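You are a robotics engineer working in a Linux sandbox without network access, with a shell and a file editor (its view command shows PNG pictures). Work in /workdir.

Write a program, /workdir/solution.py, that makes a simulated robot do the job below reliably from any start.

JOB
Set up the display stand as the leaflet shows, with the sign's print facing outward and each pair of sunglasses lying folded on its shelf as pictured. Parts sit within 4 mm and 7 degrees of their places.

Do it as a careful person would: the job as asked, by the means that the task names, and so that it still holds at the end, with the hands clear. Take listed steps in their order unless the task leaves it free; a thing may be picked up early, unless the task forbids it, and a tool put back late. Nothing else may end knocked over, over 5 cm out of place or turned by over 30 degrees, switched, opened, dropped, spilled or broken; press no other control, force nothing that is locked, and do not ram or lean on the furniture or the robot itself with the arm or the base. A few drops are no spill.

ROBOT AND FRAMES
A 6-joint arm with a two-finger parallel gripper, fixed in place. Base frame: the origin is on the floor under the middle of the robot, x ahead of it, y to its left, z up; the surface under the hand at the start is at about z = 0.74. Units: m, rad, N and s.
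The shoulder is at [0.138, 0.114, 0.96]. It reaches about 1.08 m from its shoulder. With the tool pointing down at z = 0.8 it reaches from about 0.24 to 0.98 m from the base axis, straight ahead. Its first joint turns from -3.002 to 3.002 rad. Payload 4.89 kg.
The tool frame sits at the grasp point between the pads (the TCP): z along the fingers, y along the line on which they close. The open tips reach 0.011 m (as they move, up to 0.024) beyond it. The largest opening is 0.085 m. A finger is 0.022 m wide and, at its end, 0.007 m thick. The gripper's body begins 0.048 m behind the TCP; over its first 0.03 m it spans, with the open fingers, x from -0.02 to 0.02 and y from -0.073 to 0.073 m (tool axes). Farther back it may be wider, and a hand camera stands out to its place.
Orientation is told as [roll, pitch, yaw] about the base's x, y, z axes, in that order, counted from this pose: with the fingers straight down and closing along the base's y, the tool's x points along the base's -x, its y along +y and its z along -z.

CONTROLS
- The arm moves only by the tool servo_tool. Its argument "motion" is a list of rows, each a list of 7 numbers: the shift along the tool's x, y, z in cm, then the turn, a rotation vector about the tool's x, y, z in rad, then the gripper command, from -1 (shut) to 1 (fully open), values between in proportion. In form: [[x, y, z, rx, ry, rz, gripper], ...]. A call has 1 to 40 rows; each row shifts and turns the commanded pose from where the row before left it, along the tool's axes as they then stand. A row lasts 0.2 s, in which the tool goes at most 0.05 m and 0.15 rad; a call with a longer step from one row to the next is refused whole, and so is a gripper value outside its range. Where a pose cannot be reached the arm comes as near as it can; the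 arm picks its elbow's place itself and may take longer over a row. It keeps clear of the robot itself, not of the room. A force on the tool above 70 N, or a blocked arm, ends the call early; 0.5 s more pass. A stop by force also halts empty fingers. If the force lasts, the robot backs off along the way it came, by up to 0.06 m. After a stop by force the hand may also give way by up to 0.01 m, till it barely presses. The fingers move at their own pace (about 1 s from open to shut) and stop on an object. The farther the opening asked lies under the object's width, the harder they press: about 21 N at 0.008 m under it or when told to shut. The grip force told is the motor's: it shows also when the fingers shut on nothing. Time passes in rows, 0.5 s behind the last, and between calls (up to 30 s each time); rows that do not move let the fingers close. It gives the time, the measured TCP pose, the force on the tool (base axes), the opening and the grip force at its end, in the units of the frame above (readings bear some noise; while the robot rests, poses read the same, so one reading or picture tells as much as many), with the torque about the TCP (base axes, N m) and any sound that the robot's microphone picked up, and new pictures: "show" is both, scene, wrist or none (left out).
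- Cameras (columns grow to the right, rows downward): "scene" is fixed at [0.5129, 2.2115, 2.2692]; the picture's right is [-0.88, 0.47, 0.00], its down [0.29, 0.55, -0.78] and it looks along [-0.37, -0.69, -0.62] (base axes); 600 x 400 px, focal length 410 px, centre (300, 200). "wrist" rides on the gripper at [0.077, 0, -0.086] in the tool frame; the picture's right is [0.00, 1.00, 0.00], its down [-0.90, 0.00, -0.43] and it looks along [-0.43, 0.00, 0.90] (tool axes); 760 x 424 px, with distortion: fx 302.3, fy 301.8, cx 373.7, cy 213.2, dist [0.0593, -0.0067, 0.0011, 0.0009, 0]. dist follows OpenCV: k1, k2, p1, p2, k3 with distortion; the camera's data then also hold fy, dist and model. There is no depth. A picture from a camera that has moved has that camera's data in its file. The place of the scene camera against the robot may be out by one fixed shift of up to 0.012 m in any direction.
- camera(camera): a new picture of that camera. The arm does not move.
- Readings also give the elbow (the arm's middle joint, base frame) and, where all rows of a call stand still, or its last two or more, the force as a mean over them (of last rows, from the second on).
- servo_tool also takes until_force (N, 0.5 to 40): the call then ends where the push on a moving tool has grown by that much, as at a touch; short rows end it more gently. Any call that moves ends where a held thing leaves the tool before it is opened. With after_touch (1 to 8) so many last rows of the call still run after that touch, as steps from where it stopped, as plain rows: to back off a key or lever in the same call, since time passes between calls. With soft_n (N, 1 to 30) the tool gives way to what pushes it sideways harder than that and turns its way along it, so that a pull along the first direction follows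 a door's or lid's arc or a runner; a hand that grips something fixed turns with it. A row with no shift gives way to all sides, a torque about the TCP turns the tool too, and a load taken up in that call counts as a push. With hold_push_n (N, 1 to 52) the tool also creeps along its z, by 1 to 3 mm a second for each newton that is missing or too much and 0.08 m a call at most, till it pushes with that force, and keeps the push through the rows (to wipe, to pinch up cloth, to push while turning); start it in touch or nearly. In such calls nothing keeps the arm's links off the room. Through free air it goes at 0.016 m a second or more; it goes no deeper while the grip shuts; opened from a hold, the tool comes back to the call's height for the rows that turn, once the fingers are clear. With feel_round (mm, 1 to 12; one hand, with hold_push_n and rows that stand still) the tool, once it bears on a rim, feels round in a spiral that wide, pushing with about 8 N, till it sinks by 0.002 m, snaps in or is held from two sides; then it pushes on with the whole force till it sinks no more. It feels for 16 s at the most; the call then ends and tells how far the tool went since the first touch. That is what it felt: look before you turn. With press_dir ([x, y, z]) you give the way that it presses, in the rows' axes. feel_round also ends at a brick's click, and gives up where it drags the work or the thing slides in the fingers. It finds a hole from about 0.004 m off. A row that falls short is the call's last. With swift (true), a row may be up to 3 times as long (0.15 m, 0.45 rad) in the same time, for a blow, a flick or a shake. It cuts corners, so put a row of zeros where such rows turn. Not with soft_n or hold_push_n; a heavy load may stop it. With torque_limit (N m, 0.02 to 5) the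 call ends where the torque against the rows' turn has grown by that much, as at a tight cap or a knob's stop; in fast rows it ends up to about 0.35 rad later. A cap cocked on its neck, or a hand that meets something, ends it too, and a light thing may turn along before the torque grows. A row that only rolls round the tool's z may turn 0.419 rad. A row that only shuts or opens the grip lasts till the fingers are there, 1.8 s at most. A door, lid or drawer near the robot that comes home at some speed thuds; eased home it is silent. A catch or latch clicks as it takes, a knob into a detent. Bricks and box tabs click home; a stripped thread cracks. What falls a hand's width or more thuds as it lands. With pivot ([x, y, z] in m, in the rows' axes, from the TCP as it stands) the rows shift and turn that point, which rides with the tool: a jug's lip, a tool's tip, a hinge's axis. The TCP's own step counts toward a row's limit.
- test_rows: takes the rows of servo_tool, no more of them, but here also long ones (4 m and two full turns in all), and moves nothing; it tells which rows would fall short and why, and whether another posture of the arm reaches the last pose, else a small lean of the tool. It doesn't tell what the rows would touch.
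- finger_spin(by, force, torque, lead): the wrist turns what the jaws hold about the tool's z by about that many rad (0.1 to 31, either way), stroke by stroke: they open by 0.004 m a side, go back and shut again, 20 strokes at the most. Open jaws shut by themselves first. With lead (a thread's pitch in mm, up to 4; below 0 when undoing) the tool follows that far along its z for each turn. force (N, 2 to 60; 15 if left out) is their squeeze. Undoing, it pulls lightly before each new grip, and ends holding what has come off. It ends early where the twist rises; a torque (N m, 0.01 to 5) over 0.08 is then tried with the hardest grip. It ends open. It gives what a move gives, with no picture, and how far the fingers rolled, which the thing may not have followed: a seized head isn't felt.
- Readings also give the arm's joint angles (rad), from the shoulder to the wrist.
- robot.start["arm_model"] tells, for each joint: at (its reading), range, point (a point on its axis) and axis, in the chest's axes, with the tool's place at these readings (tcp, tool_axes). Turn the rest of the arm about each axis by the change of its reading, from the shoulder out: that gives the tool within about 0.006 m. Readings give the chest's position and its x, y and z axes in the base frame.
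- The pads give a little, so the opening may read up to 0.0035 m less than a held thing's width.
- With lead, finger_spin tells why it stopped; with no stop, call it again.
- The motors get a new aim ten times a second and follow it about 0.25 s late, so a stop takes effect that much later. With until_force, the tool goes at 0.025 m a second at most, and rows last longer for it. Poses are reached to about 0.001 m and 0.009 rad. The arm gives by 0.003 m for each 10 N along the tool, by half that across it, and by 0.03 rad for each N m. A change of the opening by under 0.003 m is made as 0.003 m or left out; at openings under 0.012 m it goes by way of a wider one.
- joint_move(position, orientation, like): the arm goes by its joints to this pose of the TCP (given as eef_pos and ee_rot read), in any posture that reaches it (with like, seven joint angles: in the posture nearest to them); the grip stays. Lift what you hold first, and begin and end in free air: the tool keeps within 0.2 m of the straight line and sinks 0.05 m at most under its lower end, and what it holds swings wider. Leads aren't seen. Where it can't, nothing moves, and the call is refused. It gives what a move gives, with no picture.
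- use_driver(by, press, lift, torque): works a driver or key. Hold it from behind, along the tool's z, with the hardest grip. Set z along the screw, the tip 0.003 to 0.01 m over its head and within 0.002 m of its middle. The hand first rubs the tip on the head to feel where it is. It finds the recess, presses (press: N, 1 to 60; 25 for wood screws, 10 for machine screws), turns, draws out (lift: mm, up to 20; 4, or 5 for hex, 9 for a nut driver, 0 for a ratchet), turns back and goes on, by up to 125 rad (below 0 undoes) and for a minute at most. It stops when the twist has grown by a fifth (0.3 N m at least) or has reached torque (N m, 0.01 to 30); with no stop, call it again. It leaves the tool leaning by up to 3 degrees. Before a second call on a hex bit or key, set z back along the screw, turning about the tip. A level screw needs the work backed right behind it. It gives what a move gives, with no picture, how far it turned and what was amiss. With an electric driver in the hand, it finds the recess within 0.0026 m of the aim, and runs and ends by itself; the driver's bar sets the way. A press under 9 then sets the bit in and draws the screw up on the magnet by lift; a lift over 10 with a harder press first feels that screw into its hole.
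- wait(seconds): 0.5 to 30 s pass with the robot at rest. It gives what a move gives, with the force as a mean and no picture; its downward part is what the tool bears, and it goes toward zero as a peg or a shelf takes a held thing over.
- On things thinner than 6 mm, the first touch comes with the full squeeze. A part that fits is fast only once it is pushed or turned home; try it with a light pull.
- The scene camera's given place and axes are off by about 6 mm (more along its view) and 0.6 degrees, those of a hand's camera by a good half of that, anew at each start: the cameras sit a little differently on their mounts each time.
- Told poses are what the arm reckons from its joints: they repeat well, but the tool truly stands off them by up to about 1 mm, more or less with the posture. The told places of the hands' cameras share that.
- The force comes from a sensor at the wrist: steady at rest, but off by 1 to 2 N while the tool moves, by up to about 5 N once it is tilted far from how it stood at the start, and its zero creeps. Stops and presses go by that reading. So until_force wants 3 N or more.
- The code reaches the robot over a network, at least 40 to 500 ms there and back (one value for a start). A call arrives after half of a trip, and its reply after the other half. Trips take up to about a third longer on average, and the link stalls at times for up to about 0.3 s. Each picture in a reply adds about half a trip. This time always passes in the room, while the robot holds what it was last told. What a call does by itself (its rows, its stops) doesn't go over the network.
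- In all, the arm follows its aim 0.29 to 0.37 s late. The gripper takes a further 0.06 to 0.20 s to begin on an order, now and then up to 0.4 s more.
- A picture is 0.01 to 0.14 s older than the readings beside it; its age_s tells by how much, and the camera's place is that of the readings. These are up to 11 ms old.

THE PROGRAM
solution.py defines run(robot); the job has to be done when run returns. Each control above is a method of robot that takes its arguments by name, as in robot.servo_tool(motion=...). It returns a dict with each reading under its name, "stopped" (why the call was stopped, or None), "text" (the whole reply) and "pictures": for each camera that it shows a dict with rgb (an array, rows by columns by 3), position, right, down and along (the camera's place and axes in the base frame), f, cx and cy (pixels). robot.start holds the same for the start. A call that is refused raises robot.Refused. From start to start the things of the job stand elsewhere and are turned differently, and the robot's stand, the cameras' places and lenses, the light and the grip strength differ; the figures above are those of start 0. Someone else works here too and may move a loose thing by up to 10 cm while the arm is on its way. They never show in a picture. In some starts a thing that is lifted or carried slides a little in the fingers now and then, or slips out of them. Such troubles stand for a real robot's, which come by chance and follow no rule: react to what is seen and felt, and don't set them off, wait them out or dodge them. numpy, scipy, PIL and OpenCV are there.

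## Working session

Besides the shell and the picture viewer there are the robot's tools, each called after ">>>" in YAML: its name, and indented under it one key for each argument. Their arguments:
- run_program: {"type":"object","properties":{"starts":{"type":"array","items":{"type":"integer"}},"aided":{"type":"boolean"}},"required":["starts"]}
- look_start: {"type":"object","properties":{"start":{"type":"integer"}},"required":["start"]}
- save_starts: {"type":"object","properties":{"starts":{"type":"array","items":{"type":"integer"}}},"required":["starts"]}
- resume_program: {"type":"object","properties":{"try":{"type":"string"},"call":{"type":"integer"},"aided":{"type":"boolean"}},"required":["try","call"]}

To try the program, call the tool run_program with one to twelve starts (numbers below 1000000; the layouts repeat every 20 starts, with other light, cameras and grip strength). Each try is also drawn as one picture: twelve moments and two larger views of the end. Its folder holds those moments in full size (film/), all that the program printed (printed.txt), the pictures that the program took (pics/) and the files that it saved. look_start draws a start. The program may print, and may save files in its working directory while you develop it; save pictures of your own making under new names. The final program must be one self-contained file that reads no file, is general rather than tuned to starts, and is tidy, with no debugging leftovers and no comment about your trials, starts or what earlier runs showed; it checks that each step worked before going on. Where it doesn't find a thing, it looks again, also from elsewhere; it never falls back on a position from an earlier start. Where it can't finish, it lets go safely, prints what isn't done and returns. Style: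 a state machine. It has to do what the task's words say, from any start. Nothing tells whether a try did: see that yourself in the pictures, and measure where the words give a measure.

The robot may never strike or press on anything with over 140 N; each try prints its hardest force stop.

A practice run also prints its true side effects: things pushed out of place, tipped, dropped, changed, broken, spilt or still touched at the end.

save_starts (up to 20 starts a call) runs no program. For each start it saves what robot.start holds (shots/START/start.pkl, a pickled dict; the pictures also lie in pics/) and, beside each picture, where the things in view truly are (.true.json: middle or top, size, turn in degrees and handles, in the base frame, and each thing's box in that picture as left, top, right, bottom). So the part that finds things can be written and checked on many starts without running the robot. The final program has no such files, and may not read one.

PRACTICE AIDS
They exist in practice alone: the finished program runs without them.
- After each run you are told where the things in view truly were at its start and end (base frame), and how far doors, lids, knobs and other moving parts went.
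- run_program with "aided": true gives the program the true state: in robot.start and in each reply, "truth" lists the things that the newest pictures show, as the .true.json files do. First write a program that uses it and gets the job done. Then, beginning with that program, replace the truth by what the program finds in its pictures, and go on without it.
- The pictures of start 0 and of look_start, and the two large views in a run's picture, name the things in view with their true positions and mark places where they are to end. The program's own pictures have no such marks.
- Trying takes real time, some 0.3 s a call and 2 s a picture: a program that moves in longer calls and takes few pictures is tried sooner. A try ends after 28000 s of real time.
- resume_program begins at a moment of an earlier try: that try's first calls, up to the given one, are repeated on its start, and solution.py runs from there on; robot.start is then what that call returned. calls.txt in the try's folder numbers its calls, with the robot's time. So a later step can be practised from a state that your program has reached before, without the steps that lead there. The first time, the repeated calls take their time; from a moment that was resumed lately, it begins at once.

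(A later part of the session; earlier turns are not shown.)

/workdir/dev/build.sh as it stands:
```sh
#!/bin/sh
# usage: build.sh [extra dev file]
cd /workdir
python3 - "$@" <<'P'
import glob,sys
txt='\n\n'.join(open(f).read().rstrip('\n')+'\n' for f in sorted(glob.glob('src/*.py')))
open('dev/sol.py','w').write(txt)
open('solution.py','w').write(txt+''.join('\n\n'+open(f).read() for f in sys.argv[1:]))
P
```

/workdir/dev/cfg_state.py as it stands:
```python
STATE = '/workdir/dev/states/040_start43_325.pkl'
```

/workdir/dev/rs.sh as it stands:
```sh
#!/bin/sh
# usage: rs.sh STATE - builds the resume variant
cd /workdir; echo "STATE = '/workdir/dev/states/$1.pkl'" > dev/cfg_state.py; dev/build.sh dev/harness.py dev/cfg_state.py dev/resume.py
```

```bash
cd /workdir && cat src/c_models.py
```

```text
# ---------------------------------------------------------------- the parts

TABLE = 0.74
TRAY_FLOOR = 0.745
BASE_TOP = 0.768


def spots(xs, ys, zs):
    """A grid of points, from millimetres."""
    return np.array([[x, y, z] for x in xs for y in ys for z in zs], float) * MM


def loop_edges(corners, step, hollow=False, shade=ANY):
    """The upper edge of a wall that runs anticlockwise through the corners (millimetres)."""
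    corners = np.asarray(corners, float) * MM
    points, ways = [], []
    for a, b in zip(corners, np.roll(corners, -1, 0)):
        count = max(1, round(np.linalg.norm(b - a) / step))
        points += [a + (b - a) * (i + 0.5) / count for i in range(count)]
        ways += [unit(b - a)] * count
    return Edges(points, ways, UP, unit(np.cross(ways, UP)) * (-1 if hollow else 1), shade)


def rounded(corners):
    """A closed line with twice the corners, on a smooth curve through the given ones."""
    ahead, beyond, behind = (np.roll(corners, step, 0) for step in (-1, -2, 1))
    return np.stack([corners, (9 * (corners + ahead) - beyond - behind) / 16], 1).reshape(-1, 3)


def oblong(x, y, z, length, width, radius=0):
    """Corners of a level oblong, which may be rounded."""
    corners = []
    for quarter, (i, j) in enumerate(((1, 1), (-1, 1), (-1, -1), (1, -1))):
        for angle in (np.linspace(0, 1, 4 if radius else 1) + quarter) * np.pi / 2:
            corners.append([x + i * (length / 2 - radius) + radius * np.cos(angle),
                            y + j * (width / 2 - radius) + radius * np.sin(angle), z])
    return corners


def box_edges(box, counts, shade=ANY, bevel=0.0):
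    """The outline of a block, with so many points on each edge along x, y and z; its upright ends may be bevelled."""
    parts, size = [], box.high - box.low
    for axis, count in enumerate(counts):
        a, b = (axis + 1) % 3, (axis + 2) % 3
        for i in (-1, 1):
            for j in (-1, 1):
                points = np.tile((box.low + box.high) / 2, (count, 1))
                points[:, axis] += np.linspace(-1, 1, count) * max(size[axis] / 2 - 2 * MM, 0.5 * MM)
                points[:, [a, b]] += (size[[a, b]] - bevel * (axis != 2)) * [i / 2, j / 2]
                parts.append(Edges(points, np.eye(3)[axis], i * np.eye(3)[a], j * np.eye(3)[b], shade, True))
    return sum(parts[1:], parts[0]).at(box.pose)


def bar(start, end, width, thickness):
    """A flat bar between two points (millimetres)."""
    way, length = unit(end - start), np.linalg.norm(end - start)
    across = unit(np.cross(UP, way))
    pose = frame(start * MM, np.stack([way, across, np.cross(way, across)], 1))
    return block((0, length), (-width / 2, width / 2), (-thickness / 2, thickness / 2)).at(pose)


class Grip:
    """A way to take a part: the tool's pose in the part's frame, and the openings before, on and after it.

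    A grip on a fallen part does not lead to the seat: the part is set down on the table, at the roll with which it
    lands. With a pivot it lands on that far edge first, and is then laid over it like a page.
    """

    def __init__(self, tips, rot, openings, cost=0.0, lands=None, pivot=None):
        self.opening, self.width, self.release = np.array(openings) * MM
        self.pose = frame(np.array(tips) * MM - rot[:, 2] * tip_reach(self.width), rot)
        self.cost, self.lands, self.pivot = cost, lands, pivot

    def squared(self, hold):
        """A part's pose in the tool's frame after the pads have centred it and turned it flat against them."""
        pitch = rotvec(hold[:3, :3] @ self.pose[:3, :3])[1]
        rot = turn(y=pitch) @ self.pose[:3, :3].T
        return frame(carry(hold, self.pose[:3, 3]) * [1, 0, 1] - rot @ self.pose[:3, 3], rot)

    def landing(self, rest, hold):
        """The tool's poses that leave the part in this rest. Over a pivot, the part swivels between the pads."""
        if self.pivot is None:
            return [rest @ inverse(hold)]
        edge = carry(rest, np.array(self.pivot) * MM)
        axis, raised = unit(np.cross(rest[:3, 3] - edge, UP)), edge[2] - TABLE
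        pinch, steep, poses = [-8 * MM, 0, tip_reach(self.width) - 3 * MM], 72 * DEG, []
        for angle in np.linspace(steep, raised / abs(self.pivot[0] * MM) + 3 * DEG, 9):
            tool = shifted(swung(rest, edge, axis * angle), -UP * raised) @ inverse(hold)
            swivel = tool[:3, 1] * np.sign(tool[:3, 1] @ axis) * 1.4 * (steep - angle)
            poses.append(swung(tool, carry(tool, pinch), swivel))
        return poses


def from_above(count):
    return [turn(z=2 * np.pi * i / count) @ FINGERS_DOWN for i in range(count)]


def aslant(corner, up, side, tilt=50):
    """Fingertips and axes of a hand that leans to one side, camera uppermost, with its pads' lowest corner there."""
    sine, cosine = np.sin(tilt * DEG), np.cos(tilt * DEG)
    x, z = np.array([[sine, -cosine], [-cosine, -sine]]) @ [up, side]
    return np.add(corner, 11 * x), np.stack([x, np.cross(z, x), z], 1)


def pinches(site, up, along, depth, openings, lands, banks=(0, -15, 15, -30, 30)):
    """Grips that fetch a part out of a tight place: across one site on it, with the hand leaning every way."""
    grips = []
    for end, tilt, bank in product((1, -1), (0, 25, 50), banks):
        tips, rot = aslant(np.multiply(up, -depth), up, np.multiply(along, end), tilt)
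        spin = turn(*np.multiply(along, bank * DEG))
        grips.append(Grip(site + spin @ tips, spin @ rot, openings, 6 + tilt / 50 + abs(bank) / 10, lands))
    return grips


class Fall:
    """A way in which a part may come to lie, rolled about its x. On its edge, it can be tipped upright.

    Screens are the boxes with which the part hides its own edges, and par is the share of the rest that stand out.
    """

    play = (4, 4, 3, 7, 4, 7)
    proof = 0.45

    def __init__(self, roll, marks, edges, grips, screens=(), on_edge=False, par=1.0):
        self.roll, self.lean, self.on_edge, self.par = roll, turn(x=roll * DEG), on_edge, par
        self.marks, self.edges, self.grips, self.screens = marks, edges, grips, screens


class Part:
    """A thing on the table. Its frame lies in its middle, with z up as it stands in the display.

    It rides with its holder, which is the hand, the base, or None while it lies loose. Twins counts the turns about
    z that leave it the same, and depth is how far it sinks into its seat. Marks are the cues to search for, and
    rests the poses in which it is laid out. Play is how far a loose one may lie off the pose found, along,
    across and up, and slack how far a held one may lie off its grip, in the tool's axes (millimetres and degrees).
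    Proof is the share of its edges that a close picture has to confirm.
    """

    twins = 1
    depth = 0
    proof = 0.6
    roll = 0
    lean = np.eye(3)
    on_edge = False
    par = 1.0
    play = (4, 4, 2, 0, 0, 8)
    slack = (0.6, 0.5, 0.6, 0.5, 0.6, 0.6)
    falls = screens = ()
    support = tray = holder = local = last = None

    @property
    def pose(self):
        return self.local if self.holder is None else self.holder.pose @ self.local

    def put(self, pose, holder=None):
        """Notes where the part is; None if that is not known."""
        self.holder, self.local = holder, pose if holder is None else inverse(holder.pose) @ pose
        self.last = self.last if pose is None else pose

    def solids(self):
        return [] if self.local is None else [box.at(self.pose) for box in self.boxes]

    def heights(self, pose):
        """The heights of its lowest and highest corners in this pose."""
        corners = np.concatenate([carry(pose, box.corners()) for box in self.boxes])
        return corners[:, 2].min(), corners[:, 2].max()

    def alike(self, pose):
        """The poses in which the part looks as it does in this one."""
        return [pose @ frame(rot=turn(z=2 * np.pi * i / self.twins)) for i in range(self.twins)]

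    def way(self, pose):
        """The marks, edges, play and grips for this pose: the part's own while it is upright, else a fall's."""
        return max([self, *self.falls], key=lambda way: pose[2, :3] @ way.lean[2])

    def lying(self, floor, span, step, lean=np.eye(3)):
        """Its poses on a floor, at some lean and turned about the vertical in steps (degrees)."""
        height = floor - self.heights(frame(rot=lean))[0]
        return [frame(UP * height, turn(z=angle * DEG) @ lean) for angle in np.arange(0, span, step)]

    def corrected(self, pose, views):
        """The pose, with what the outline alone leaves open."""
        return pose


class Base(Part):
    name = "base"
    HOLES = {"short": (-56, -50), "medium": (56, 4), "tall": (-56, 58)}
    SLOT = (66, -62)
    TOP = 14

    def __init__(self):
        self.boxes = [block((-110, 110), (-90, 90), (-14, 14))]
        self.edges = loop_edges(oblong(0, 0, self.TOP, 219.5, 179.5, 12), 12 * MM)
        self.edges += loop_edges(oblong(*self.SLOT, self.TOP, 71.5, 6.2), 6 * MM, True, BRIGHTER)
        for hole in self.HOLES.values():
            self.edges += loop_edges(oblong(*hole, self.TOP, 13, 13), 4 * MM, True, BRIGHTER)
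        around = np.concatenate([spots((-122, 122), range(-75, 76, 30), [-6]),
                                 spots(range(-90, 91, 30), (-102, 102), [-6])])
        holes = np.concatenate([spots([x], [y], [self.TOP]) for x, y in self.HOLES.values()]
                               + [spots((40, 66, 92), [self.SLOT[1]], [self.TOP])])
        self.marks = [("walnut", spots((-100, -70, -30, 10, 40, 70, 100), (-80, -30, 25, 80), [self.TOP])),
                      ("not walnut", around), ("dark", holes)]
        self.rests = self.lying(TABLE, 360, 4)


class Leaflet(Part):
    """The leaflet is a tent card; its frame lies in the middle of the front's lower edge."""

    name = "leaflet"

    def __init__(self):
        lean = frame(rot=turn(x=-26.8 * DEG))
        self.boxes = [block((-212, 212), (-2, 30), (0, 297)).at(lean), block((-212, 212), (110, 200), (0, 240))]
        rows = [*range(0, 100, 9), 297]
        self.strips = [block((-212, 212), (0, 2), span).at(lean) for span in zip(rows, rows[1:])]
        self.edges = loop_edges(oblong(0, 148.5, 0, 420, 297), 12 * MM, shade=BRIGHTER).at(lean @ frame(rot=turn(x=np.pi / 2)))
        margin = np.concatenate([spots(range(-200, 201, 40), [0], [8]), spots((-202, 202), [0], range(30, 151, 30))])
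        self.marks = [("white", carry(lean, margin)), ("not white", spots(range(-200, 201, 40), [-12], [0])),
                      ("not white", carry(lean, spots((-224, 224), [0], range(0, 121, 30))))]
        self.rests = [frame(UP * TABLE, turn(z=angle * DEG)) for angle in range(0, 360, 3)]


class Tray(Part):
    """Its frame lies on the table under its middle; fittings are the blocks that stand in it."""

    def __init__(self, fittings):
        self.edges = box_edges(block((-125, 125), (-135, 135), (0, 11)), (25, 27, 0), YELLOWER)
        rims = [block((121 * side, 125 * side), (-135, 135), (0, 11)) for side in (1, -1)]
        rims += [block((-125, 125), (131 * side, 135 * side), (0, 11)) for side in (1, -1)]
        self.boxes = [block((-125, 125), (-135, 135), (0, 5))] + rims + fittings


class PostTray(Tray):
    name = "post tray"
    HOLDERS = {"short": (-95, -83), "medium": (-95, 0), "tall": (-95, 83)}

    def __init__(self):
        holders = [block((x - 12, x + 12), (y - 12, y + 12), (5, 23)) for x, y in self.HOLDERS.values()]
        rails = [block((x - 3, x + 3), (y - 15, y + 15), (5, 20)) for x in (-25, 85) for y in (-83, 0, 83)]
        super().__init__(holders + rails)


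class SampleTray(Tray):
    name = "sample tray"
    HOLDER = (95, 0)

    def __init__(self):
        super().__init__([block((87, 103), (-40, 40), (5, 19))])


class Post(Part):
    twins = 4
    depth = 20 * MM
    proof = 0.45

    def __init__(self, base, tray, size, length):
        self.name, self.support, self.tray, self.top = size + " post", base, tray, length / 2
        top = self.top
        self.place = frame(np.array([*base.HOLES[size], base.TOP + top]) * MM - UP * self.depth)
        self.home = frame(np.array([*tray.HOLDERS[size], 5 + top]) * MM)
        self.boxes = [block((-6, 6), (-6, 6), (-top, top))]
        self.edges = box_edges(self.boxes[0], (6, 6, 8 + length // 20), YELLOWER, 0.7 * MM)
        self.marks = [("yellow", spots([0], [0], np.linspace(24 - top, top - 3, 6))),
                      ("yellow", spots([0], [0], (top - 11, top - 3))),
                      ("not yellow", spots([0], [0], (top + 18, top + 26))),
                      ("not yellow", spots((-14, 14), (-14, 14), (top - 4, 24 - top)))]
        self.rests = self.lying(TRAY_FLOOR, 90, 30)
        openings = 44, 12, 34
        self.grips = [Grip((0, 0, max(top - 33, 27 - top)), rot, openings) for rot in from_above(4)]
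        marks = [("yellow", spots([0], [3], np.linspace(3 - top, top - 3, 8))),
                 ("yellow", spots([0], [3], (4 - top, top - 4))),
                 ("not yellow", spots([0], [0], (-top - 10, top + 10))),
                 ("not yellow", spots((-16, 16), [0], (5 - top, 0, top - 5)))]
        grips = [Grip(*aslant((0, y, z * end), (0, 1, 0), UP * end, tilt), (opening, 12, 34), cost + more, roll)
                 for end, upright in ((1, 0), (-1, 180))
                 for y, opening, more in ((-4, 34, 0), (-4, 22, 0.5), (-1, 34, 1), (-1, 22, 1.5))
                 for z, tilt, cost, roll in ((0, 50, 0, upright), (top / 2, 50, 1, upright),
                                             (0, 0, 5, 90), (top - 4, 0, 6, 90))]
        grips += [Grip(*aslant((3 * side, -3, 0), LEFT, AHEAD * side, 0), np.add((16, 0, 16), length), 6, 90)
                  for side in (1, -1) if (length + 16) * MM < MAX_OPENING]
        self.falls = [Fall(90, marks, box_edges(self.boxes[0], (4, 4, 8 + length // 10)), grips)]

    def seat(self):
        return self.support.pose @ self.place

    def corrected(self, pose, views):
        """The pose, turned as its holder is while it stands in the tray, or as the pads will roll it while it lies."""
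        if slant(pose) > 45 * DEG:
            across = unit(np.cross(UP, pose[:3, 2]))
            return frame(pose[:3, 3], np.stack([across, np.cross(pose[:3, 2], across), pose[:3, 2]], 1))
        if self.tray.pose is None or gap(pose, self.tray.pose @ self.home)[0] > 8 * MM:
            return pose
        return frame(pose[:3, 3], self.tray.pose[:3, :3])


class Sign(Part):
    """The print is on the upper half of the face towards -y."""

    name = "sign"
    depth = 20 * MM
    slack = (0.8, 0.5, 0.6, 0.5, 1, 1.5)

    def __init__(self, base, tray):
        self.support, self.tray = base, tray
        self.place = frame(np.array([*base.SLOT, base.TOP + 31]) * MM - UP * self.depth)
        self.home = frame(np.array([*tray.HOLDER, 36]) * MM, turn(z=np.pi / 2))
        self.boxes = [block((-35, 35), (-2.5, 2.5), (-31, 31))]
        dark, glossy = (box_edges(self.boxes[0], (14, 2, 14), shade) for shade in (DARKER, ANY))
        top = dark.points[:, 2] > 30 * MM
        self.edges = dark.only(~top) + glossy.only(top)
        face = spots((-28, -14, 0, 14, 28), [0], (-10, 2, 14, 26))
        self.marks = [("black", face), ("black", face), ("not black", spots((-47, 47), [0], (-10, 10, 28))),
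                      ("not black", spots((-25, 0, 25), (-30, 30), (-10, 28)))]
        self.rests = self.lying(TRAY_FLOOR, 180, 7.5)
        openings = 85, 70, 82
        self.grips = [Grip((0, 0, 1), turn(z=side * np.pi / 2) @ FINGERS_DOWN, openings, cost)
                      for side, cost in ((1, 0), (-1, 1))]
        around = np.concatenate([spots((-42, 42), [0], (-24, 0, 24)), spots((-28, 0, 28), [0], (-38, 38))])
        marks = [("black", spots((-30, -15, 0, 15, 30), [0], (-26, -13, 0, 13, 26))), ("not black", around)]
        grips = [Grip(*aslant((0, 9 * side, 9), -UP, LEFT * side, tilt), openings, cost, lands)
                 for side, tilt, cost, lands in ((-1, 50, 0, -90), (1, 50, 9, 90), (-1, 0, 5, 180), (1, 0, 5, 180))]
        self.falls = [Fall(180, [(cue, -points) for cue, points in self.marks], self.edges, grips)]
        for side in (-1, 1):
            up, roll = np.array([0, side, 0]), 90 * side
            grips = [Grip(*aslant(-2 * up + UP * z * end, up, UP * end), (78, 70, 82), cost + abs(z) / 15, lands)
                     for end, cost, lands in ((1, 0, 0), (-1, 8 * (side < 0), 180)) for z in (0, 15)]
            grips += [Grip(*aslant(-2 * up + along * offset, up, along, 0), (width + 8, width, width + 12), 5, roll)
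                      for along, width in ((UP, 70), (-UP, 70), (AHEAD, 62), (-AHEAD, 62))
                      for offset in (-10, 11, 32)]
            self.falls.append(Fall(roll, marks, glossy, grips))

    def seat(self):
        return self.support.pose @ self.place

    def corrected(self, pose, views):
        """The pose, or that half turn of it which has the print where the views show fine bright lines."""
        poses = [pose @ frame(rot=np.diag(signs)) for signs in ((1, 1, 1), (-1, -1, 1), (-1, 1, -1), (1, -1, -1))]
        votes = [0.005 * way[2, 2] + 0.05 * (way is poses[0]) for way in poses]
        for number, way in enumerate(poses):
            lines = [carry(way, spots(range(-26, 27, 2), [-2.5], rows)) for rows in ((19, 17, 15), (-4, -6, -8))]
            for view in views:
                seen = view.sees(lines[0], view.load) & view.sees(lines[1], view.load)
                if unit(view.eye - way[:3, 3]) @ way[:3, 1] < -0.2 and seen.mean() > 0.3:
                    ink, blank = (view.sample(view.cue("print"), view.project(line[seen])[None]).mean()
                                  for line in lines)
                    votes[number] += np.clip(ink - blank - 0.2, -0.2, 0.4)
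        return poses[int(np.argmax(votes))]


class Shelf(Part):
    twins = 2
    depth = 14 * MM
    play = (4, 4, 3, 5, 3, 8)

    def __init__(self, post):
        self.name, self.support = "shelf for the " + post.name, post
        self.boxes = [block((-79, 79), (-24, 24), (4, 11)), block((-9, 9), (-9, 9), (-11, 4))]
        self.edges = outline = box_edges(self.boxes[0], (18, 9, 1), WHITER)
        for end in (1, -1):
            rim_foot = spots([77 * end], np.linspace(-19, 19, 12), [7.8])
            self.edges += Edges(rim_foot, (0, 1, 0), (-end, 0, -0.4), -UP, DARKER)
        self.mouth = loop_edges(oblong(0, 0, 11, 12.6, 12.6), 3 * MM, True, BRIGHTER).at(frame(rot=turn(x=np.pi)))
        self.marks = [("white", spots((-70, -45, -15, 15, 45, 70), (-16, 0, 16), [11])),
                      ("not white", spots((-88, 88), (-16, 0, 16), [11])),
                      ("not white", spots(range(-70, 71, 28), (-33, 33), [11]))]
        self.rests = self.lying(TRAY_FLOOR, 180, 4)
        self.grips = [Grip((x, 0, z), rot, (opening, 48, 62), abs(x) / 30 + cost)
                      for rot in from_above(2) for x in (0, -20, 20, -40, 40)
                      for z, opening, cost in ((-3, 66, 0), (-3, 57, 0.3), (2, 56, 0.8), (5.5, 56, 1.1))]
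        self.grips += [Grip(*aslant((x * end, 0, z), UP, (end, 0, 0), tilt), (opening, 48, 62), 4 + tilt / 50, 0)
                       for end in (1, -1) for z, opening in ((0, 62), (3, 55))
                       for x, tilt in ((74, 0), (-52, 0), (66, 25), (30, 25), (-30, 25), (66, 50), (30, 50), (-30, 50))]
        grips = [Grip(*aslant((x * end, 0, 10), -UP, (end, 0, 0), tilt), (opening, 48, 66), cost, roll, pivot)
                 for end in (1, -1) for opening in (62, 56)
                 for x, tilt, cost, roll, pivot in ((58, 50, 0, 0, (-79 * end, 0, 4)), (45, 0, 5, 180, None),
                                                    (-23, 0, 5, 180, None))]
        grips += pinches(UP * -4, -UP, AHEAD, 4, (30, 18, 34), 180) + pinches(UP * -4, -UP, LEFT, 4, (30, 18, 34), 180)
        self.falls = [Fall(180, self.marks, outline + self.mouth, grips)]
        for side in (1, -1):
            grips = [grip for x in (-62, -35, 35, 62) for grip in pinches(
                (x, 24 * side, 7.5), LEFT * side, AHEAD, 11, (38, 7, 38), 45 * side, (0, -15, 15))]
            self.falls.append(Fall(45 * side, self.marks, outline, grips, on_edge=True))

    def seat(self):
        post = self.support
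        return frame(carry(post.pose, UP * (post.top - 4) * MM), post.support.pose[:3, :3])

    def corrected(self, pose, views):
        """The pose, or the plate turned over in its place, by whether the socket's mouth shows on top."""
        down, up = sorted((pose, pose @ frame(UP * 15 * MM, turn(x=np.pi))), key=lambda way: way[2, 2])
        mouth = fit_pose(self.mouth, down, views, (2, 2, 2, 0, 0, 0))
        return down if mouth.quality > 0.5 else up if mouth.shown > 0.7 else pose


class Glasses(Part):
    """Folded, lenses up, the brow towards +y. A model is the outline of one lens, the height of the middle over the
    floor with lenses up and with lenses down, and the bend and the width of an arm."""

    SLIM = ([[63.0, 1.0, 0.4], [63.4, 9.1, 2.8], [57.9, 16.0, 5.8], [45.8, 18.2, 7.4], [36.0, 18.3, 8.6],
             [26.7, 17.1, 8.4], [16.8, 14.4, 8.0], [10.3, 8.5, 6.2], [10.7, 1.0, 3.9], [13.8, -5.5, 2.0],
             [17.9, -11.9, -0.1], [25.4, -17.1, -2.2], [36.0, -18.1, -3.0], [46.9, -17.5, -3.8],
             [58.0, -14.6, -4.2], [62.3, -6.8, -2.2]], 18, 4.6, (31, 9.5), 5.5)
    BOLD = ([[59.5, 1.0, 2.3], [60.2, 8.2, 4.2], [56.3, 14.5, 6.9], [45.1, 16.3, 9.3], [36.0, 16.5, 10.6],
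             [27.3, 15.9, 10.8], [17.8, 13.9, 10.7], [9.9, 8.6, 8.9], [9.2, 1.0, 6.6], [12.4, -5.9, 4.2],
             [16.4, -13.0, 2.0], [24.3, -18.7, -0.2], [36.0, -18.9, -0.3], [47.6, -18.5, -2.2],
             [55.8, -13.2, -1.6], [58.2, -5.6, 0.5]], 20, 6.5, (35, 6.5), 8)
    SHADES = {"yellow": (0.55, 0.35, -0.75, 0), "teal": (-0.8, 0.45, 0.45, 0), "pink": (0.85, -0.5, -0.05, 0)}
    FORWARD = 4.4
    RAKE = 19
    play = (4, 4, 3, 4, 3, 8)
    slack = (1.5, 1.5, 1.5, 3, 3, 2)

    def __init__(self, shelf, colour, model):
        lens, self.below, front, bend, width = model
        self.name, self.support, shade = colour + " sunglasses", shelf, self.SHADES[colour]
        self.boxes = [block((-72, 72), (-20, 20), (-self.below, -5.5)),
                      block((-72, 72), (-21, 21), (-3, front)).at(frame(rot=turn(x=self.RAKE * DEG)))]
        lens = rounded(np.array(lens))
        left, right = (loop_edges(outline, 10 * MM, True, shade) for outline in (lens, (lens * [-1, 1, 1])[::-1]))
        self.edges = lenses = left + right
        rim = (lenses.points - lenses.others * 1.5 * MM)[::4]
        self.marks = [(colour, np.concatenate([rim, spots((-68, 68), [13], [0]), spots([0], [7], [8])])),
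                      ("dark", (lenses.points + lenses.others * 7 * MM)[::4]),
                      ("not " + colour, spots((-36, 36), [0], [4]))]
        self.rests = self.lying(TRAY_FLOOR, 360, 5)
        self.grips = [Grip((x, 0, z - self.below), rot, (60, 41, 56), float(x * rot[0, 0] < 0) + cost)
                      for x in (-36, 36) for rot in from_above(2) for z, cost in ((7, 0), (15, 4))]
        self.grips += [Grip(*aslant((x * end, 0, 7 - self.below), UP, (end, 0, 0), tilt), (opening, 41, 56), 5, 0)
                       for end in (1, -1) for opening in (56, 49)
                       for x, tilt in ((47, 0), (-25, 0), (40, 25), (-32, 25), (34, 50))]
        for x in (-38, 38):
            self.grips += pinches((x, 0, front - 3), UP, AHEAD, 8, (52, 41, 56), 0, (15, 30))
        self.grips += pinches((0, 3, front), UP, AHEAD, 8, (36, 17, 36), 0)

        raked = turn(x=self.RAKE * DEG)
        normal = raked[:, 2]
        backs = Edges(lenses.points - UP * 3 * MM, lenses.ways, -UP, lenses.others, shade)
        arms = []
        for side, height in ((1, 1), (-1, 6)):
            corners = np.array([[69, 15, 9 + height / 3], [-bend[0], bend[1], height], [-66, -11, 2]])
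            corners = corners * [side, 1, 1] - UP * self.below
            arms += [bar(start, end, width, 3) for start, end in zip(corners, corners[1:])]
        along = np.concatenate([carry(arm.pose, np.linspace(0, arm.high * [1, 0, 0], 4)) for arm in arms])
        around = np.concatenate([spots((-84, 84), [0], [-5]), spots((-45, 0, 45), (-30, 30), (-26, 16))])
        marks = [("near " + colour, along), ("near " + colour, rim), ("not " + colour, around)]
        prone = 180 - self.RAKE
        grips = [Grip(*aslant(normal * (front - 1) + (x * end, 0, 0), -normal, (end, 0, 0), tilt), (opening, 43, 60), *rest)
                 for end in (1, -1) for opening, more in ((58, 0), (50, 1))
                 for x, tilt, *rest in ((45, 50, more, 0, (-72 * end, 0, -12)), (47, 0, 5 + more, prone),
                                        (-25, 0, 5 + more, prone))]
        for x in (-22, 0, 22):
            grips += pinches((x, bend[1] + 1.5, 4 - self.below), -normal, AHEAD, 7, (26, width + 1.5, 30), prone)
        self.falls = [Fall(prone, marks, backs, grips, [arm.grown(1.5 * MM) for arm in arms])]

        inward, shade = unit(np.cross(normal, lenses.ways)), BLUER if colour == "teal" else shade
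        edges = [box_edges(arm, (round(arm.high[0] / 0.008), 0, 0), shade) for arm in arms]
        for face, points in ((normal, lenses.points), (-normal, lenses.points - normal * 3.5 * MM)):
            edges += [Edges(points, lenses.ways, face, inward, shade),
                      Edges(points - inward * 3.5 * MM, lenses.ways, face, -inward, shade, True)]
        screens = [block((17 * side, 55 * side), (-14, 14), (front - 4, front - 3)).at(frame(rot=raked)) for side in (1, -1)]
        for roll, up in ((65, raked[:, 1]), (-88, -raked[:, 1])):
            grips = [grip for x in (-45, -28, 28, 45)
                     for grip in pinches((x, 0, front - 3) + 17 * up, up, AHEAD, 8, (18, 4.5, 22), roll)]
            self.falls.append(Fall(roll, marks, sum(edges[1:], edges[0]), grips, screens, on_edge=True, par=0.7))

    def seat(self):
        level = frame(self.support.pose[:3, 3], self.support.seat()[:3, :3])
        return level @ frame(np.array([0, -self.FORWARD, 8 + self.below]) * MM)
```

```bash
cd /workdir && cat src/a_geometry.py src/d_arm.py
```

```text
"""Sets up the sunglasses display stand as its leaflet shows."""
from collections import Counter
from itertools import product

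import cv2
import numpy as np
from scipy.optimize import least_squares
from scipy.spatial import ConvexHull
from scipy.spatial.transform import Rotation

MM = 0.001
DEG = np.pi / 180
AHEAD, LEFT, UP = np.eye(3)


# ---------------------------------------------------------------- geometry

def turn(x=0.0, y=0.0, z=0.0):
    """Rotation matrix of a rotation vector."""
    return Rotation.from_rotvec([x, y, z]).as_matrix()


def rotvec(rot):
    return Rotation.from_matrix(rot).as_rotvec()


def frame(pos=(0, 0, 0), rot=None):
    pose = np.eye(4)
    pose[:3, 3] = pos
    if rot is not None:
        pose[:3, :3] = rot
    return pose


def inverse(pose):
    return frame(-pose[:3, :3].T @ pose[:3, 3], pose[:3, :3].T)


def carry(pose, points):
    """Points of a frame, seen from outside it."""
    return np.asarray(points, float) @ pose[:3, :3].T + pose[:3, 3]


def shifted(pose, by):
    return frame(pose[:3, 3] + by, pose[:3, :3])


def swung(pose, point, spin):
    """A pose turned about a point by a rotation vector."""
    return frame(point, turn(*spin)) @ frame(-point) @ pose


def wrap(angle):
    return (angle + np.pi) % (2 * np.pi) - np.pi


def unit(vectors):
    return vectors / np.maximum(np.linalg.norm(vectors, axis=-1, keepdims=True), 1e-12)


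def heading(vector):
    return np.arctan2(vector[1], vector[0])


def slant(pose):
    """The angle by which a frame's z leans from the vertical."""
    return np.arccos(np.clip(pose[2, 2], -1, 1))


def gap(a, b):
    """Distance and angle between two poses."""
    return np.linalg.norm(a[:3, 3] - b[:3, 3]), np.linalg.norm(rotvec(a[:3, :3].T @ b[:3, :3]))


def ramp(values, low, high):
    return np.clip((values - low) / (high - low), 0, 1)


class Box:
    """A block between two corners, given in the axes of a pose."""

    def __init__(self, low, high, pose=None):
        self.low, self.high = np.minimum(low, high).astype(float), np.maximum(low, high).astype(float)
        self.pose = np.eye(4) if pose is None else pose

    def at(self, pose):
        return Box(self.low, self.high, pose @ self.pose)

    def grown(self, by):
        return Box(self.low - by, self.high + by, self.pose)

    def corners(self):
        picks = np.array([[i & 1, i >> 1 & 1, i >> 2] for i in range(8)])
        return carry(self.pose, self.low + picks * (self.high - self.low))

    def column(self):
        """The upright block that holds this one and all that lies under it."""
        longest = np.argmax((self.high - self.low) * np.linalg.norm(self.pose[:2, :3], axis=0))
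        level = frame(rot=turn(z=heading(self.pose[:, longest])))
        corners = carry(inverse(level), self.corners())
        return Box(corners.min(0) * [1, 1, 0], corners.max(0), level)

    def skin(self, step):
        """Points on the faces."""
        counts = np.ceil((self.high - self.low) / step).astype(int) + 1
        index = np.indices(counts).reshape(3, -1).T
        index = index[((index == 0) | (index == counts - 1)).any(1)]
        return carry(self.pose, self.low + index / (counts - 1) * (self.high - self.low))

    def distance(self, points):
        """Distance of points from the block, below zero inside it."""
        local = carry(inverse(self.pose), points)
        out = np.maximum(self.low - local, local - self.high)
        return np.linalg.norm(np.maximum(out, 0), axis=-1) + np.minimum(out.max(-1), 0)

    def hides(self, eye, points):
        """Whether the block stands between the eye and each point."""
        back = inverse(self.pose)
        start = carry(back, eye)
        way = carry(back, points) - start
        way[np.abs(way) < 1e-9] = 1e-9
        a, b = (self.low - start) / way, (self.high - start) / way
        enter, leave = np.minimum(a, b).max(-1), np.maximum(a, b).min(-1)
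        return (enter < leave) & (enter < 1) & (leave > 0)


def block(x, y, z):
    """A box from its three spans in millimetres."""
    low, high = np.array([x, y, z], float).T * MM
    return Box(low, high)


# ---------------------------------------------------------------- the hand

MAX_OPENING = 0.085
FINGERS_DOWN = np.diag([-1.0, 1.0, -1.0])
CAMERA_MOUNT = frame([0.0768, 0, -0.086], turn(y=-25.43 * DEG) @ turn(z=np.pi / 2))


def tool_pose(reply):
    return frame(reply["eef_pos"], Rotation.from_euler("xyz", reply["ee_rot"]).as_matrix() @ FINGERS_DOWN)


def tip_reach(opening):
    """How far the fingertips stand beyond the tool's frame; the fingers swing on links."""
    return np.sqrt(0.05715 ** 2 - (opening / 2 - 0.0054) ** 2) - 0.0325


def finger_boxes(opening):
    """Pads, finger backs and links, in the tool's frame."""
    tip, pad = tip_reach(opening) / MM, opening / 2 / MM
    boxes = []
    for side in (1, -1):
        boxes += [block((-11, 11), (side * pad, side * (pad + 8)), (tip - 38, tip)),
                  block((-8, 8), (side * pad, side * (pad + 15)), (tip - 38, tip - 7)),
                  block((-15, 15), (side * (pad + 1), side * (pad + 24)), (tip - 52, tip - 30)),
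                  block((-20, 20), (side * max(pad - 8, 3), side * max(pad + 28, 48)), (-48, tip - 42))]
    return boxes


def knuckle_box(opening):
    half = 56 + 0.2 * opening / MM
    return block((-20, 20), (-half, half), (-70, -48))


BODY_BOXES = [block((-20, 20), (-73, 73), (-100, -70)), block((-42, 42), (-46, 46), (-150, -78)),
              block((40, 105), (-50, 50), (-135, -70)), block((-50, 50), (-50, 50), (-280, -150))]
# ---------------------------------------------------------------- the arm

SHOULDER = np.array([0.06, 0.0, 0.96])
PAN_LIMIT = -1.84
WRIST_RANGE = 2.95
FULL_STRETCH = 0.8
BODY_RADIUS = 0.15


def wrist(pose):
    """The first joint's angle at a tool pose, and the middles of the wrist's joints, from the forearm on."""
    last = carry(pose, -UP * 0.242)
    pan = heading(last - SHOULDER) - np.arcsin(min(1.0, 0.134 / np.hypot(*(last - SHOULDER)[:2])))
    side = np.array([-np.sin(pan), np.cos(pan), 0])
    middle = last - 0.1 * unit(np.cross(pose[:3, 2], side))
    return pan, np.array([middle - 0.134 * side, middle, last])


def posture(pose):
    """The first and the last joint's angle at a tool pose, and how far upper arm and forearm stretch for it."""
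    pan, (first, middle, last) = wrist(pose)
    link = last - middle
    return pan, np.arctan2(pose[:3, 1] @ link, -pose[:3, 0] @ link), np.linalg.norm(first - SHOULDER)


def tool_angles(pose):
    """Roll, pitch and yaw of a tool pose, the yaw counted on the side that the wrist can reach."""
    angles = Rotation.from_matrix(pose[:3, :3] @ FINGERS_DOWN).as_euler("xyz")
    pan, twist, _ = posture(pose)
    angles[2] = pan - twist + wrap(angles[2] - pan + twist)
    return angles


def between(start, end, shares):
    """Tool poses at these shares of the straight way from one pose to another."""
    first, last = tool_angles(start), tool_angles(end)
    return [frame(start[:3, 3] + (end - start)[:3, 3] * share,
                  Rotation.from_euler("xyz", first + (last - first) * share).as_matrix() @ FINGERS_DOWN)
            for share in shares]


def viewpoint(target, distance, yaw, tilt):
    """The tool pose from which the camera looks at a point, tilted so far from straight down."""
    rot = turn(z=yaw) @ turn(y=25.4 * DEG - tilt) @ FINGERS_DOWN
    return frame(target - rot @ carry(CAMERA_MOUNT, UP * distance), rot)


class Arm:
    """Moves the tool. Rows add up on the commanded pose, which the rounded readings only scatter about."""

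    def __init__(self, robot):
        self.robot, self.reading = robot, robot.start
        self.camera = Camera()
        self.command = 1.0
        self.aim, self.samples = self.pose, 1
        self.keep_within([], [np.zeros(2)], 2.0)

    @property
    def pose(self):
        return tool_pose(self.reading)

    @property
    def opening(self):
        return min(self.reading["grip_width"], MAX_OPENING)

    @property
    def weight(self):
        return -self.reading["ft_force"][2]

    def keep_within(self, places, middles, radius):
        """Takes it that walls may stand anywhere outside these places and the circles round these middles."""
        angles = np.arange(0, 360, 15) * DEG
        circle = radius * np.stack([np.cos(angles), np.sin(angles)], 1)
        self.walls = ConvexHull(np.concatenate([*places, *(middle + circle for middle in middles)])).equations

    def confined(self, pose):
        """The pose, drawn away from the robot's body, from the walls and from full stretch as far as needed."""
        for _ in range(6):
            pan, _, stretch = posture(pose)
            points = np.concatenate([wrist(pose)[1], carry(pose, [[0, 0, 0], [0.04, 0, -0.1]])])
            depths = (points[:, :2] @ self.walls[:, :2].T + self.walls[:, 2]).max(0) + 0.1
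            if pan > PAN_LIMIT and stretch < FULL_STRETCH and depths.max() < 0:
                break
            pose = shifted(pose, -max(0.0, depths.max()) * np.array([*self.walls[depths.argmax(), :2], 0]))
            pose = shifted(pose, -max(0.0, stretch - FULL_STRETCH) * unit(pose[:3, 3] * [1, 1, 0]))
            pose = swung(pose, SHOULDER, UP * max(0.0, PAN_LIMIT - pan))
        return pose

    def send(self, rows, **options):
        """Runs rows of shifts (m) and turns; tells whether they ran to their end."""
        for first in range(0, len(rows), 40):
            some = np.array(rows[first:first + 40], float)
            motion = [[*(row[:3] * 100).tolist(), *row[3:].tolist(), self.command] for row in some]
            self.reading = self.robot.servo_tool(motion=motion, **options)
            for row in some:
                self.aim = self.aim @ frame(row[:3], turn(*row[3:]))
            done = not self.reading["stopped"] and "out of reach" not in self.reading["text"]
            distance, angle = gap(self.aim, self.pose)
            if not done or distance > 3 * MM or angle > 1.2 * DEG:
                self.aim, self.samples = self.pose, 1
            elif some.any():
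                self.samples = min(self.samples + 1, 4)
                off = inverse(self.aim) @ self.pose
                self.aim = self.aim @ frame(off[:3, 3] / self.samples, turn(*rotvec(off[:3, :3]) / self.samples))
            if not done:
                return False
        return True

    def move(self, *poses, speed=0.2, **options):
        """Goes through the poses in straight lines, easing in and out of each."""
        rows, here = [], self.aim
        for pose in poses:
            eighths = between(here, pose, np.linspace(0, 1, 9))
            distance, angle = 8 * np.max([gap(a, b) for a, b in zip(eighths, eighths[1:])], 0)
            steps = max(distance / (0.2 * speed), angle / 0.14)
            pace = np.ones(max(1, int(np.ceil(steps))))
            if steps > 1 and speed > 0.05:
                pace = np.concatenate([[0.3, 0.7], pace[1:], [0.7, 0.3]])
            for ahead in map(self.confined, between(here, pose, np.cumsum(pace) / pace.sum())):
                count = int(np.max(np.divide(gap(here, ahead), (0.046, 0.145)))) + 1
                for there in between(here, ahead, np.arange(1, count + 1) / count):
                    step = inverse(here) @ there
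                    rows.append([*step[:3, 3], *rotvec(step[:3, :3])])
                    here = there
        return self.send(rows, **options)

    def rise(self, height, speed=0.1, **options):
        return self.move(shifted(self.aim, UP * height), speed=speed, **options)

    def set_opening(self, width):
        command = float(np.clip(2 * width / MAX_OPENING - 1, -1, 1))
        if command != self.command:
            self.command = command
            self.send([np.zeros(6)])

    def look(self, load):
        self.send([np.zeros(6)], show="wrist")
        return View(self.camera, self.reading, load)
```

```bash
cd /workdir && cp -r src src_v043 && dev/rs.sh 043_start54_41 && ls dev/states | grep 043 && ls runs | tail -12 && cat dev/resume.py && cat dev/story.py
```

```text
043_start50_350.pkl
043_start51_196.pkl
043_start51_420.pkl
043_start52_221.pkl
043_start52_62.pkl
043_start52_75.pkl
043_start54_41.pkl
043_start56_341.pkl
040_start42
040_start43
040_start48
040_start49
041_start49
042_start43
043_start50
043_start51
043_start52
043_start53
043_start54
043_start56
# dev only: takes up the job from a saved state and ends when that part is placed
def restore(job, st):
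    job.arm.camera.mount, job.arm.camera.cast, job.clearings = st['mount'], st['cast'], st['clearings']
    for t in [job.base, job.leaflet] + job.trays + job.parts:
        pose, mounted = st['things'][t.name]
        t.last = frame([9, 9, 9]) if t in job.parts else None
        t.put(pose, job.base if mounted else None)
    places, room = job.clearings
    middles = [t.pose[:2, 3] for t in [job.base] + job.parts if t.pose is not None and t.name != st['part']]
    job.arm.keep_within([places[room > 0.012, :2]], middles + [np.zeros(2)], 0.29)
    job.part = next(p for p in job.parts if p.name == st['part'])
    job.arm.command = st['command']
    job.tries['approach', job.part] = 1

class Job(Job):
    def run(self):
        restore(self, pickle.load(open(STATE, 'rb')))
        target, state = self.part, self.seek
        self.parts.remove(target); self.parts.insert(0, target)
        LOG.append('  0 calibrated')
        while state and target.holder is not self.base:
            if state == self.give_up:
                LOG.append('%3d GAVE UP' % len(REC))
                break
            state = state()
"""story.py RUNGLOB.. - the recovery steps of runs, in short"""
import sys,re,glob
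for f in sorted(sum([glob.glob(f'/workdir/runs/{a}*/log.txt') for a in sys.argv[1:]],[])):
    print('==',f.split('/')[-2]);first=None
    for l in open(f):
        l=l.rstrip()
        if not l: continue
        n,tag=int(l.split()[0]),l[3:15].strip().split()[0]
        q=re.search(r' q([\d.]+)',l)
        if tag=='calibrated': first=n
        if first is None or n==first: continue
        if tag in('stand','touch','final','gripped','down','LOST','held','wide'):
            if not (q and float(q[1])<.6) and not (tag=='down' and float(re.search(r'\(np.float64\(([-\d.]+)',l)[1])>2.5): continue
        if tag in('near','between') and float(q[1])>.7: continue
        if tag=='plan' and 'None' in l and float(l.split()[-1])<3: continue
        if tag=='placed' and float(q[1])>.7: print(l[:24]); continue
        l=re.sub(r'np.float64|; the commanded pose is now the measured one| s\d\.\d\d','',l)
        print(re.sub(r' +',' ',l)[:170])
```

>>> resume_program:
  try: "043_start54"
  call: 41
  aided: true

```text
start 54: the program ran to its end; ended at 332 s after 93 calls; force stops 0; side effects: none; picture: runs/044_start54/film.png
truly, at the start (base frame, m): walnut display base middle [0.381, -0.319, 0.754], turned -129.0 degrees; short brass post middle [0.588, -0.002, 0.77], turned -135.0 degrees; white display shelf middle [0.5, -0.09, 0.756], turned -135.0 degrees; yellow sunglasses middle [0.221, -0.603, 0.763], turned -146.0 degrees; medium brass post middle [0.647, -0.06, 0.787], turned -135.0 degrees; white display shelf middle [0.559, -0.149, 0.756], turned -135.0 degrees; teal sunglasses middle [0.176, -0.534, 0.765], turned -147.0 degrees; tall brass post middle [0.706, -0.119, 0.805], turned -135.0 degrees; white display shelf middle [0.618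, -0.207, 0.756], turned -135.0 degrees; pink sunglasses middle [0.13, -0.464, 0.763], turned -146.0 degrees; black name sign middle [0.074, -0.601, 0.776], turned 123.0 degrees; post tray middle [0.58, -0.127, 0.751], turned -135.0 degrees
truly, at the end (base frame, m): 
truly, parts that move: pink sunglasses outer arm turns from 0 (shut) to 86 (open) degrees: 0.7 at the start, 0.7 to 0.7 on the way, 0.7 at the end; teal sunglasses inner arm turns from 0 (shut) to 86 (open) degrees: -0 at the start, -0 to -0 on the way, -0 at the end; teal sunglasses outer arm turns from 0 (shut) to 86 (open) degrees: -0 at the start, -0 to -0 on the way, -0 at the end
```

```bash
cd /workdir && cat runs/044_start54/log.txt | cut -c1-170; dev/rs.sh 043_start51_196
```

```text
  0 calibrated
 10 stand      base     q0.98 s1.00 d[0.  0.  0.2] r[0. 0. 0.] E[-0.2  0.4  0.3] -0 t0 
 10 found      short pos q0.82 s0.55 at [ 0.4485 -0.1408  0.7483] yaw 46.6 E[ 50.   -0.4 -75.5] -3 t90 merit 0.43 slant 92
 10 plan       short pos 90 8.6
 13 near       short pos q0.00 s0.00 d[0. 0. 0.] r[-1.4 -1.5 -0. ] E[ 50.    2.2 -75.5] -3 t90 
 23 stand      base     q1.00 s0.92 d[ 0.1  0.  -0.1] r[0. 0. 0.] E[-0.3  0.5  0.3] -0 t0 
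 23 found      short pos q0.80 s1.00 at [ 0.4686 -0.2285  0.7479] yaw 50.6 E[ 0.1  1.9 -0.7] 1 t90 merit 0.49 slant 92
 23 plan       short pos 90 8.1
 26 near       short pos q0.83 s1.00 d[ 0.  -0.3 -1.2] r[-1.3 -1.6 -0.5] E[-0.2  0.7 -0.3] 0 t90 
 28 near       short pos q0.89 s1.00 d[-0.  -1.4 -2. ] r[-0.  -0.   0.2] E[-1.2 -1.3  0.5] 0 t90 
 30 between    short pos q0.90 s1.00 d[0.  0.2 0.5] r[-0.  -0.  -0.1] E[-1.1 -0.8  0.4] 0 t90 
 31 gripped    short pos (0.0502, 40.8, [0.3, 0.1, 0.2])
 33 landing    short pos (array([0.801, 0.053, 0.746]), 90, 1)
 35 landed     short pos (np.float64(-0.9), [0.8, -0.2, 0.2])
 47 found      short pos q0.82 s1.00 at [0.8019 0.0524 0.7449] yaw 0.4 E[ 0.9 -1.1  0.6] -5 t90 merit 0.75 slant 92
 47 plan       short pos 0 1.4
 50 near       short pos q1.00 s1.00 d[-1.6  0.8 -0.7] r[-1.6 -0.  -0.1] E[-0.7 -1.9 -0.3] -5 t90 
 52 near       short pos q0.91 s1.00 d[ 0.7 -0.7  1.7] r[-0.  -0.  -0.2] E[-0.  -0.1  0.4] -5 t90 
 54 between    short pos q0.88 s1.00 d[ 0.1 -0.1  0.2] r[ 0.   0.  -0.1] E[0.1 0.1 0.5] -5 t90 
 55 gripped    short pos (0.0119, 41.5, [-1.5, 1.3, 0.5])
 57 landing    short pos (array([0.801, 0.053, 0.765]), 0, 1)
 59 landed     short pos (np.float64(0.2), [2.6, 1.9, 2.0])
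 71 found      short pos q0.97 s1.00 at [0.8021 0.0533 0.7664] yaw -5.5 E[0.  0.3 1.4] 4 t180 merit 0.87 slant 0
 71 plan       short pos None 0.1
 74 near       short pos q0.89 s1.00 d[-0.3 -0.2 -0.5] r[ 0.  0. -6.] E[-0.3  0.1  0.9] -2 t180 
 76 near       short pos q0.92 s1.00 d[ 1.1 -0.3 -1.9] r[ 0.   0.  -1.2] E[ 0.9  0.  -1. ] -3 t180 
 78 between    short pos q0.92 s1.00 d[0.  0.1 0. ] r[0.  0.  1.6] E[ 0.9  0.1 -0.9] -1 t180 
 80 gripped    short pos (0.0119, 41.7, [0.6, 0.2, -0.2])
 83 held       short pos q1.00 s0.34 d[-0.2  0.   0.4] r[ 0.  -0.4  0. ] E[ 0.6  0.5 -0.8] 1 t180 
 85 held       short pos q1.00 s0.34 d[-0.2  0.   0.3] r[ 0.  -0.3  0. ] E[ 1.3 -0.4 -0.5] 1 t180 
 85 stand      base     q0.99 s0.76 d[ 0.  -0.4  0. ] r[ 0.  0. -0.] E[-0.   0.7  0.3] -0 t0 
 87 touch      short pos q0.93 s0.34 d[ 0.9 -0.1 -1.1] r[ 0.1  0.1 -0. ] E[ 0.1 -0.5  0.1] 1 t179 
 87 stand      base     q0.96 s0.72 d[ 0.2  0.1 -0.2] r[ 0.  0. -0.] E[-0.2  0.8  0.1] -0 t0 
 90 down       short pos (np.float64(0.1), [0.5, 0.1, 0.3], True)
 93 stand      base     q0.99 s0.71 d[-0.3  0.1 -0. ] r[ 0.   0.  -0.2] 
 93 placed     short pos q1.00 s0.68 d[-0.1  0.   0.3] r[ 0.  -0.3  1. ] 
```

>>> resume_program:
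  try: "043_start51"
  call: 196
  aided: true

```text
start 51: the program ran to its end; ended at 686 s after 66 calls; force stops 0; side effects: none; picture: runs/045_start51/film.png
truly, at the start (base frame, m): walnut display base middle [0.524, -0.307, 0.754], turned 28.0 degrees; white display shelf middle [0.677, -0.064, 0.756], turned -137.0 degrees; yellow sunglasses middle [0.405, -0.577, 0.763], turned -138.0 degrees; medium brass post middle [0.825, -0.04, 0.787], turned -137.0 degrees; white display shelf middle [0.733, -0.125, 0.756], turned -137.0 degrees; teal sunglasses middle [0.351, -0.514, 0.765], turned -139.0 degrees; tall brass post middle [0.881, -0.1, 0.805], turned -137.0 degrees; white display shelf middle [0.79, -0.186, 0.756], turned -137.0 degrees; pink sunglasses middle [0.296, -0.451, 0.763], turned -138.0 degrees; black name sign middle [0.259, -0.595, 0.776], turned 131.0 degrees; pink sunglasses inner arm middle [0.305, -0.457, 0.752], turned to -0.0 degrees (shut 0.0, open 86.0); sample tray middle [0.328, -0.534, 0.749], turned -139.0 degrees; teal sunglasses inner arm middle [0.363, -0.517, 0.752], turned to -0.0 degrees (shut 0.0, open 86.0); teal sunglasses outer arm middle [0.351, -0.527, 0.748], turned to -0.0 degrees (shut 0.0, open 86.0); yellow sunglasses inner arm middle [0.414, -0.582, 0.752], turned to -0.0 degrees (shut 0.0, open 86.0); yellow sunglasses outer arm middle [0.409, -0.586, 0.748], turned to 0.7 degrees (shut 0.0, open 86.0)
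truly, at the end (base frame, m): walnut display base middle [0.524, -0.307, 0.754], turned 28.0 degrees; white display shelf middle [0.498, -0.378, 0.794], turned -152.0 degrees; yellow sunglasses middle [0.405, -0.577, 0.763], turned -138.0 degrees; medium brass post middle [0.571, -0.277, 0.79], turned -152.0 degrees; white display shelf middle [0.733, -0.125, 0.756], turned -137.0 degrees; teal sunglasses middle [0.351, -0.514, 0.765], turned -139.0 degrees; tall brass post middle [0.447, -0.282, 0.808], turned -152.0 degrees; white display shelf middle [0.79, -0.186, 0.756], turned -137.0 degrees; pink sunglasses middle [0.296, -0.451, 0.763], turned -138.0 degrees; black name sign middle [0.611, -0.331, 0.779], turned 28.0 degrees; sample tray middle [0.328, -0.534, 0.749], turned -139.0 degrees; display leaflet middle [0.762, -0.501, 0.873], turned -128.0 degrees; post tray middle [0.755, -0.104, 0.751], turned -137.0 degrees
truly, parts that move: pink sunglasses inner arm turns from 0 (shut) to 86 (open) degrees: -0 at the start, -0 to -0 on the way, -0 at the end; teal sunglasses inner arm turns from 0 (shut) to 86 (open) degrees: -0 at the start, -0 to -0 on the way, -0 at the end; teal sunglasses outer arm turns from 0 (shut) to 86 (open) degrees: -0 at the start, -0 to -0 on the way, -0 at the end; yellow sunglasses inner arm turns from 0 (shut) to 86 (open) degrees: -0 at the start, -0 to -0 on the way, -0 at the end; yellow sunglasses outer arm turns from 0 (shut) to 86 (open) degrees: 0.7 at the start, 0.7 to 0.7 on the way, 0.7 at the end; pink sunglasses outer arm turns from 0 (shut) to 86 (open) degrees: 0.7 at the start, 0.7 to 0.7 on the way, 0.7 at the end
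```

```bash
cd /workdir && cat runs/045_start51/log.txt | cut -c1-170; dev/rs.sh 043_start52_221
```

```text
  0 calibrated
 10 stand      base     q0.89 s0.68 d[ 0.5  0.6 -0. ] r[ 0.   0.  -0.2] E[0.3 0.1 1.1] 0 t0 
 10 found      sh-short  q0.96 s1.00 at [ 0.5235 -0.3408  0.7835] yaw -152.4 E[-0.5  0.4  0.3] 1 t47 merit 0.85 slant 45
 10 plan       sh-short  45 6.3
 13 near       sh-short  q0.67 s0.88 d[-0.   0.4 -0.3] r[ 0.   0.  -0.7] E[-0.7 -0.   0.4] -0 t47 
 15 near       sh-short  q0.77 s0.86 d[-1.4  1.  -3.3] r[-0.   0.   0.7] E[ 0.  -3.5 -0.9] 1 t47 
 17 between    sh-short  q0.61 s0.88 d[ 1.3 -0.9  4.2] r[ 0.  -0.  -0.1] E[-0.7  0.5  1.1] 0 t47 
 19 gripped    sh-short  (0.0068, 21.4, [-0.3, 0.0, -1.6])
 21 landing    sh-short  (array([ 0.544, -0.495,  0.754]), 45, 1)
 23 landed     sh-short  (np.float64(-0.2), [0.0, 0.4, 0.5])
 35 stand      base     q0.92 s0.52 d[-0.3  0.  -0.2] r[0.  0.  0.1] E[0.1 0.3 0.9] 0 t0 
 35 found      sh-short  q0.92 s1.00 at [ 0.5466 -0.4906  0.7564] yaw 139.4 E[-0.2  0.4  1.5] 0 t47 merit 0.63 slant 45
 35 plan       sh-short  45 10.1
 38 nudged     sh-short  
 48 stand      base     q0.93 s0.54 d[-0.  -0.  -0.2] r[ 0.  0. -0.] E[0.1 0.2 0.7] 0 t0 
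 48 found      sh-short  q0.93 s1.00 at [ 0.5394 -0.4994  0.7537] yaw 139.6 E[ 0.1 -0.7  2.7] -0 t0 merit 0.73 slant 0
 48 plan       sh-short  None 0.3
 51 near       sh-short  q0.96 s0.75 d[-0.4 -0.  -2.1] r[ 0.  -0.  -0.2] E[ 0.3 -0.5  0.6] -1 t0 
 53 near       sh-short  q0.97 s1.00 d[0.2 0.1 0.3] r[-0.   0.   0.1] E[ 0.2 -0.7  0.9] -1 t0 
 55 between    sh-short  q0.97 s1.00 d[0. 0. 0.] r[ 0. -0.  0.] E[ 0.2 -0.7  0.9] -1 t0 
 56 gripped    sh-short  (0.048, 21.8, [-0.8, 0.1, 0.6])
 59 held       sh-short  q1.00 s0.71 d[0.1 0.1 0.1] r[-0.2 -0.1  0. ] E[ 0.1 -0.7  1.1] 0 t0 
 61 held       sh-short  q1.00 s0.71 d[ 0.1 -0.   0.1] r[-0.1 -0.1  0.1] E[-0.8 -0.2  1.4] -0 t0 
 61 stand      base     q0.92 s0.15 d[ 0.3  0.6 -0.4] r[0.  0.  0.1] E[0.6 0.7 0.3] 0 t0 
 63 down       sh-short  (np.float64(-0.6), [-0.3, 0.2, 1.5], True)
 66 stand      base     q0.98 s0.46 d[-0.1 -0.4  0.1] r[ 0.   0.  -0.1] E[0.3 0.4 0.4] 0 t0 
 66 placed     sh-short  q1.00 s1.00 d[-0.1  0.9 -0.7] r[ 0.1 -0.3  0.3] E[-0.2 -0.5  0.8] 0 t0 
```

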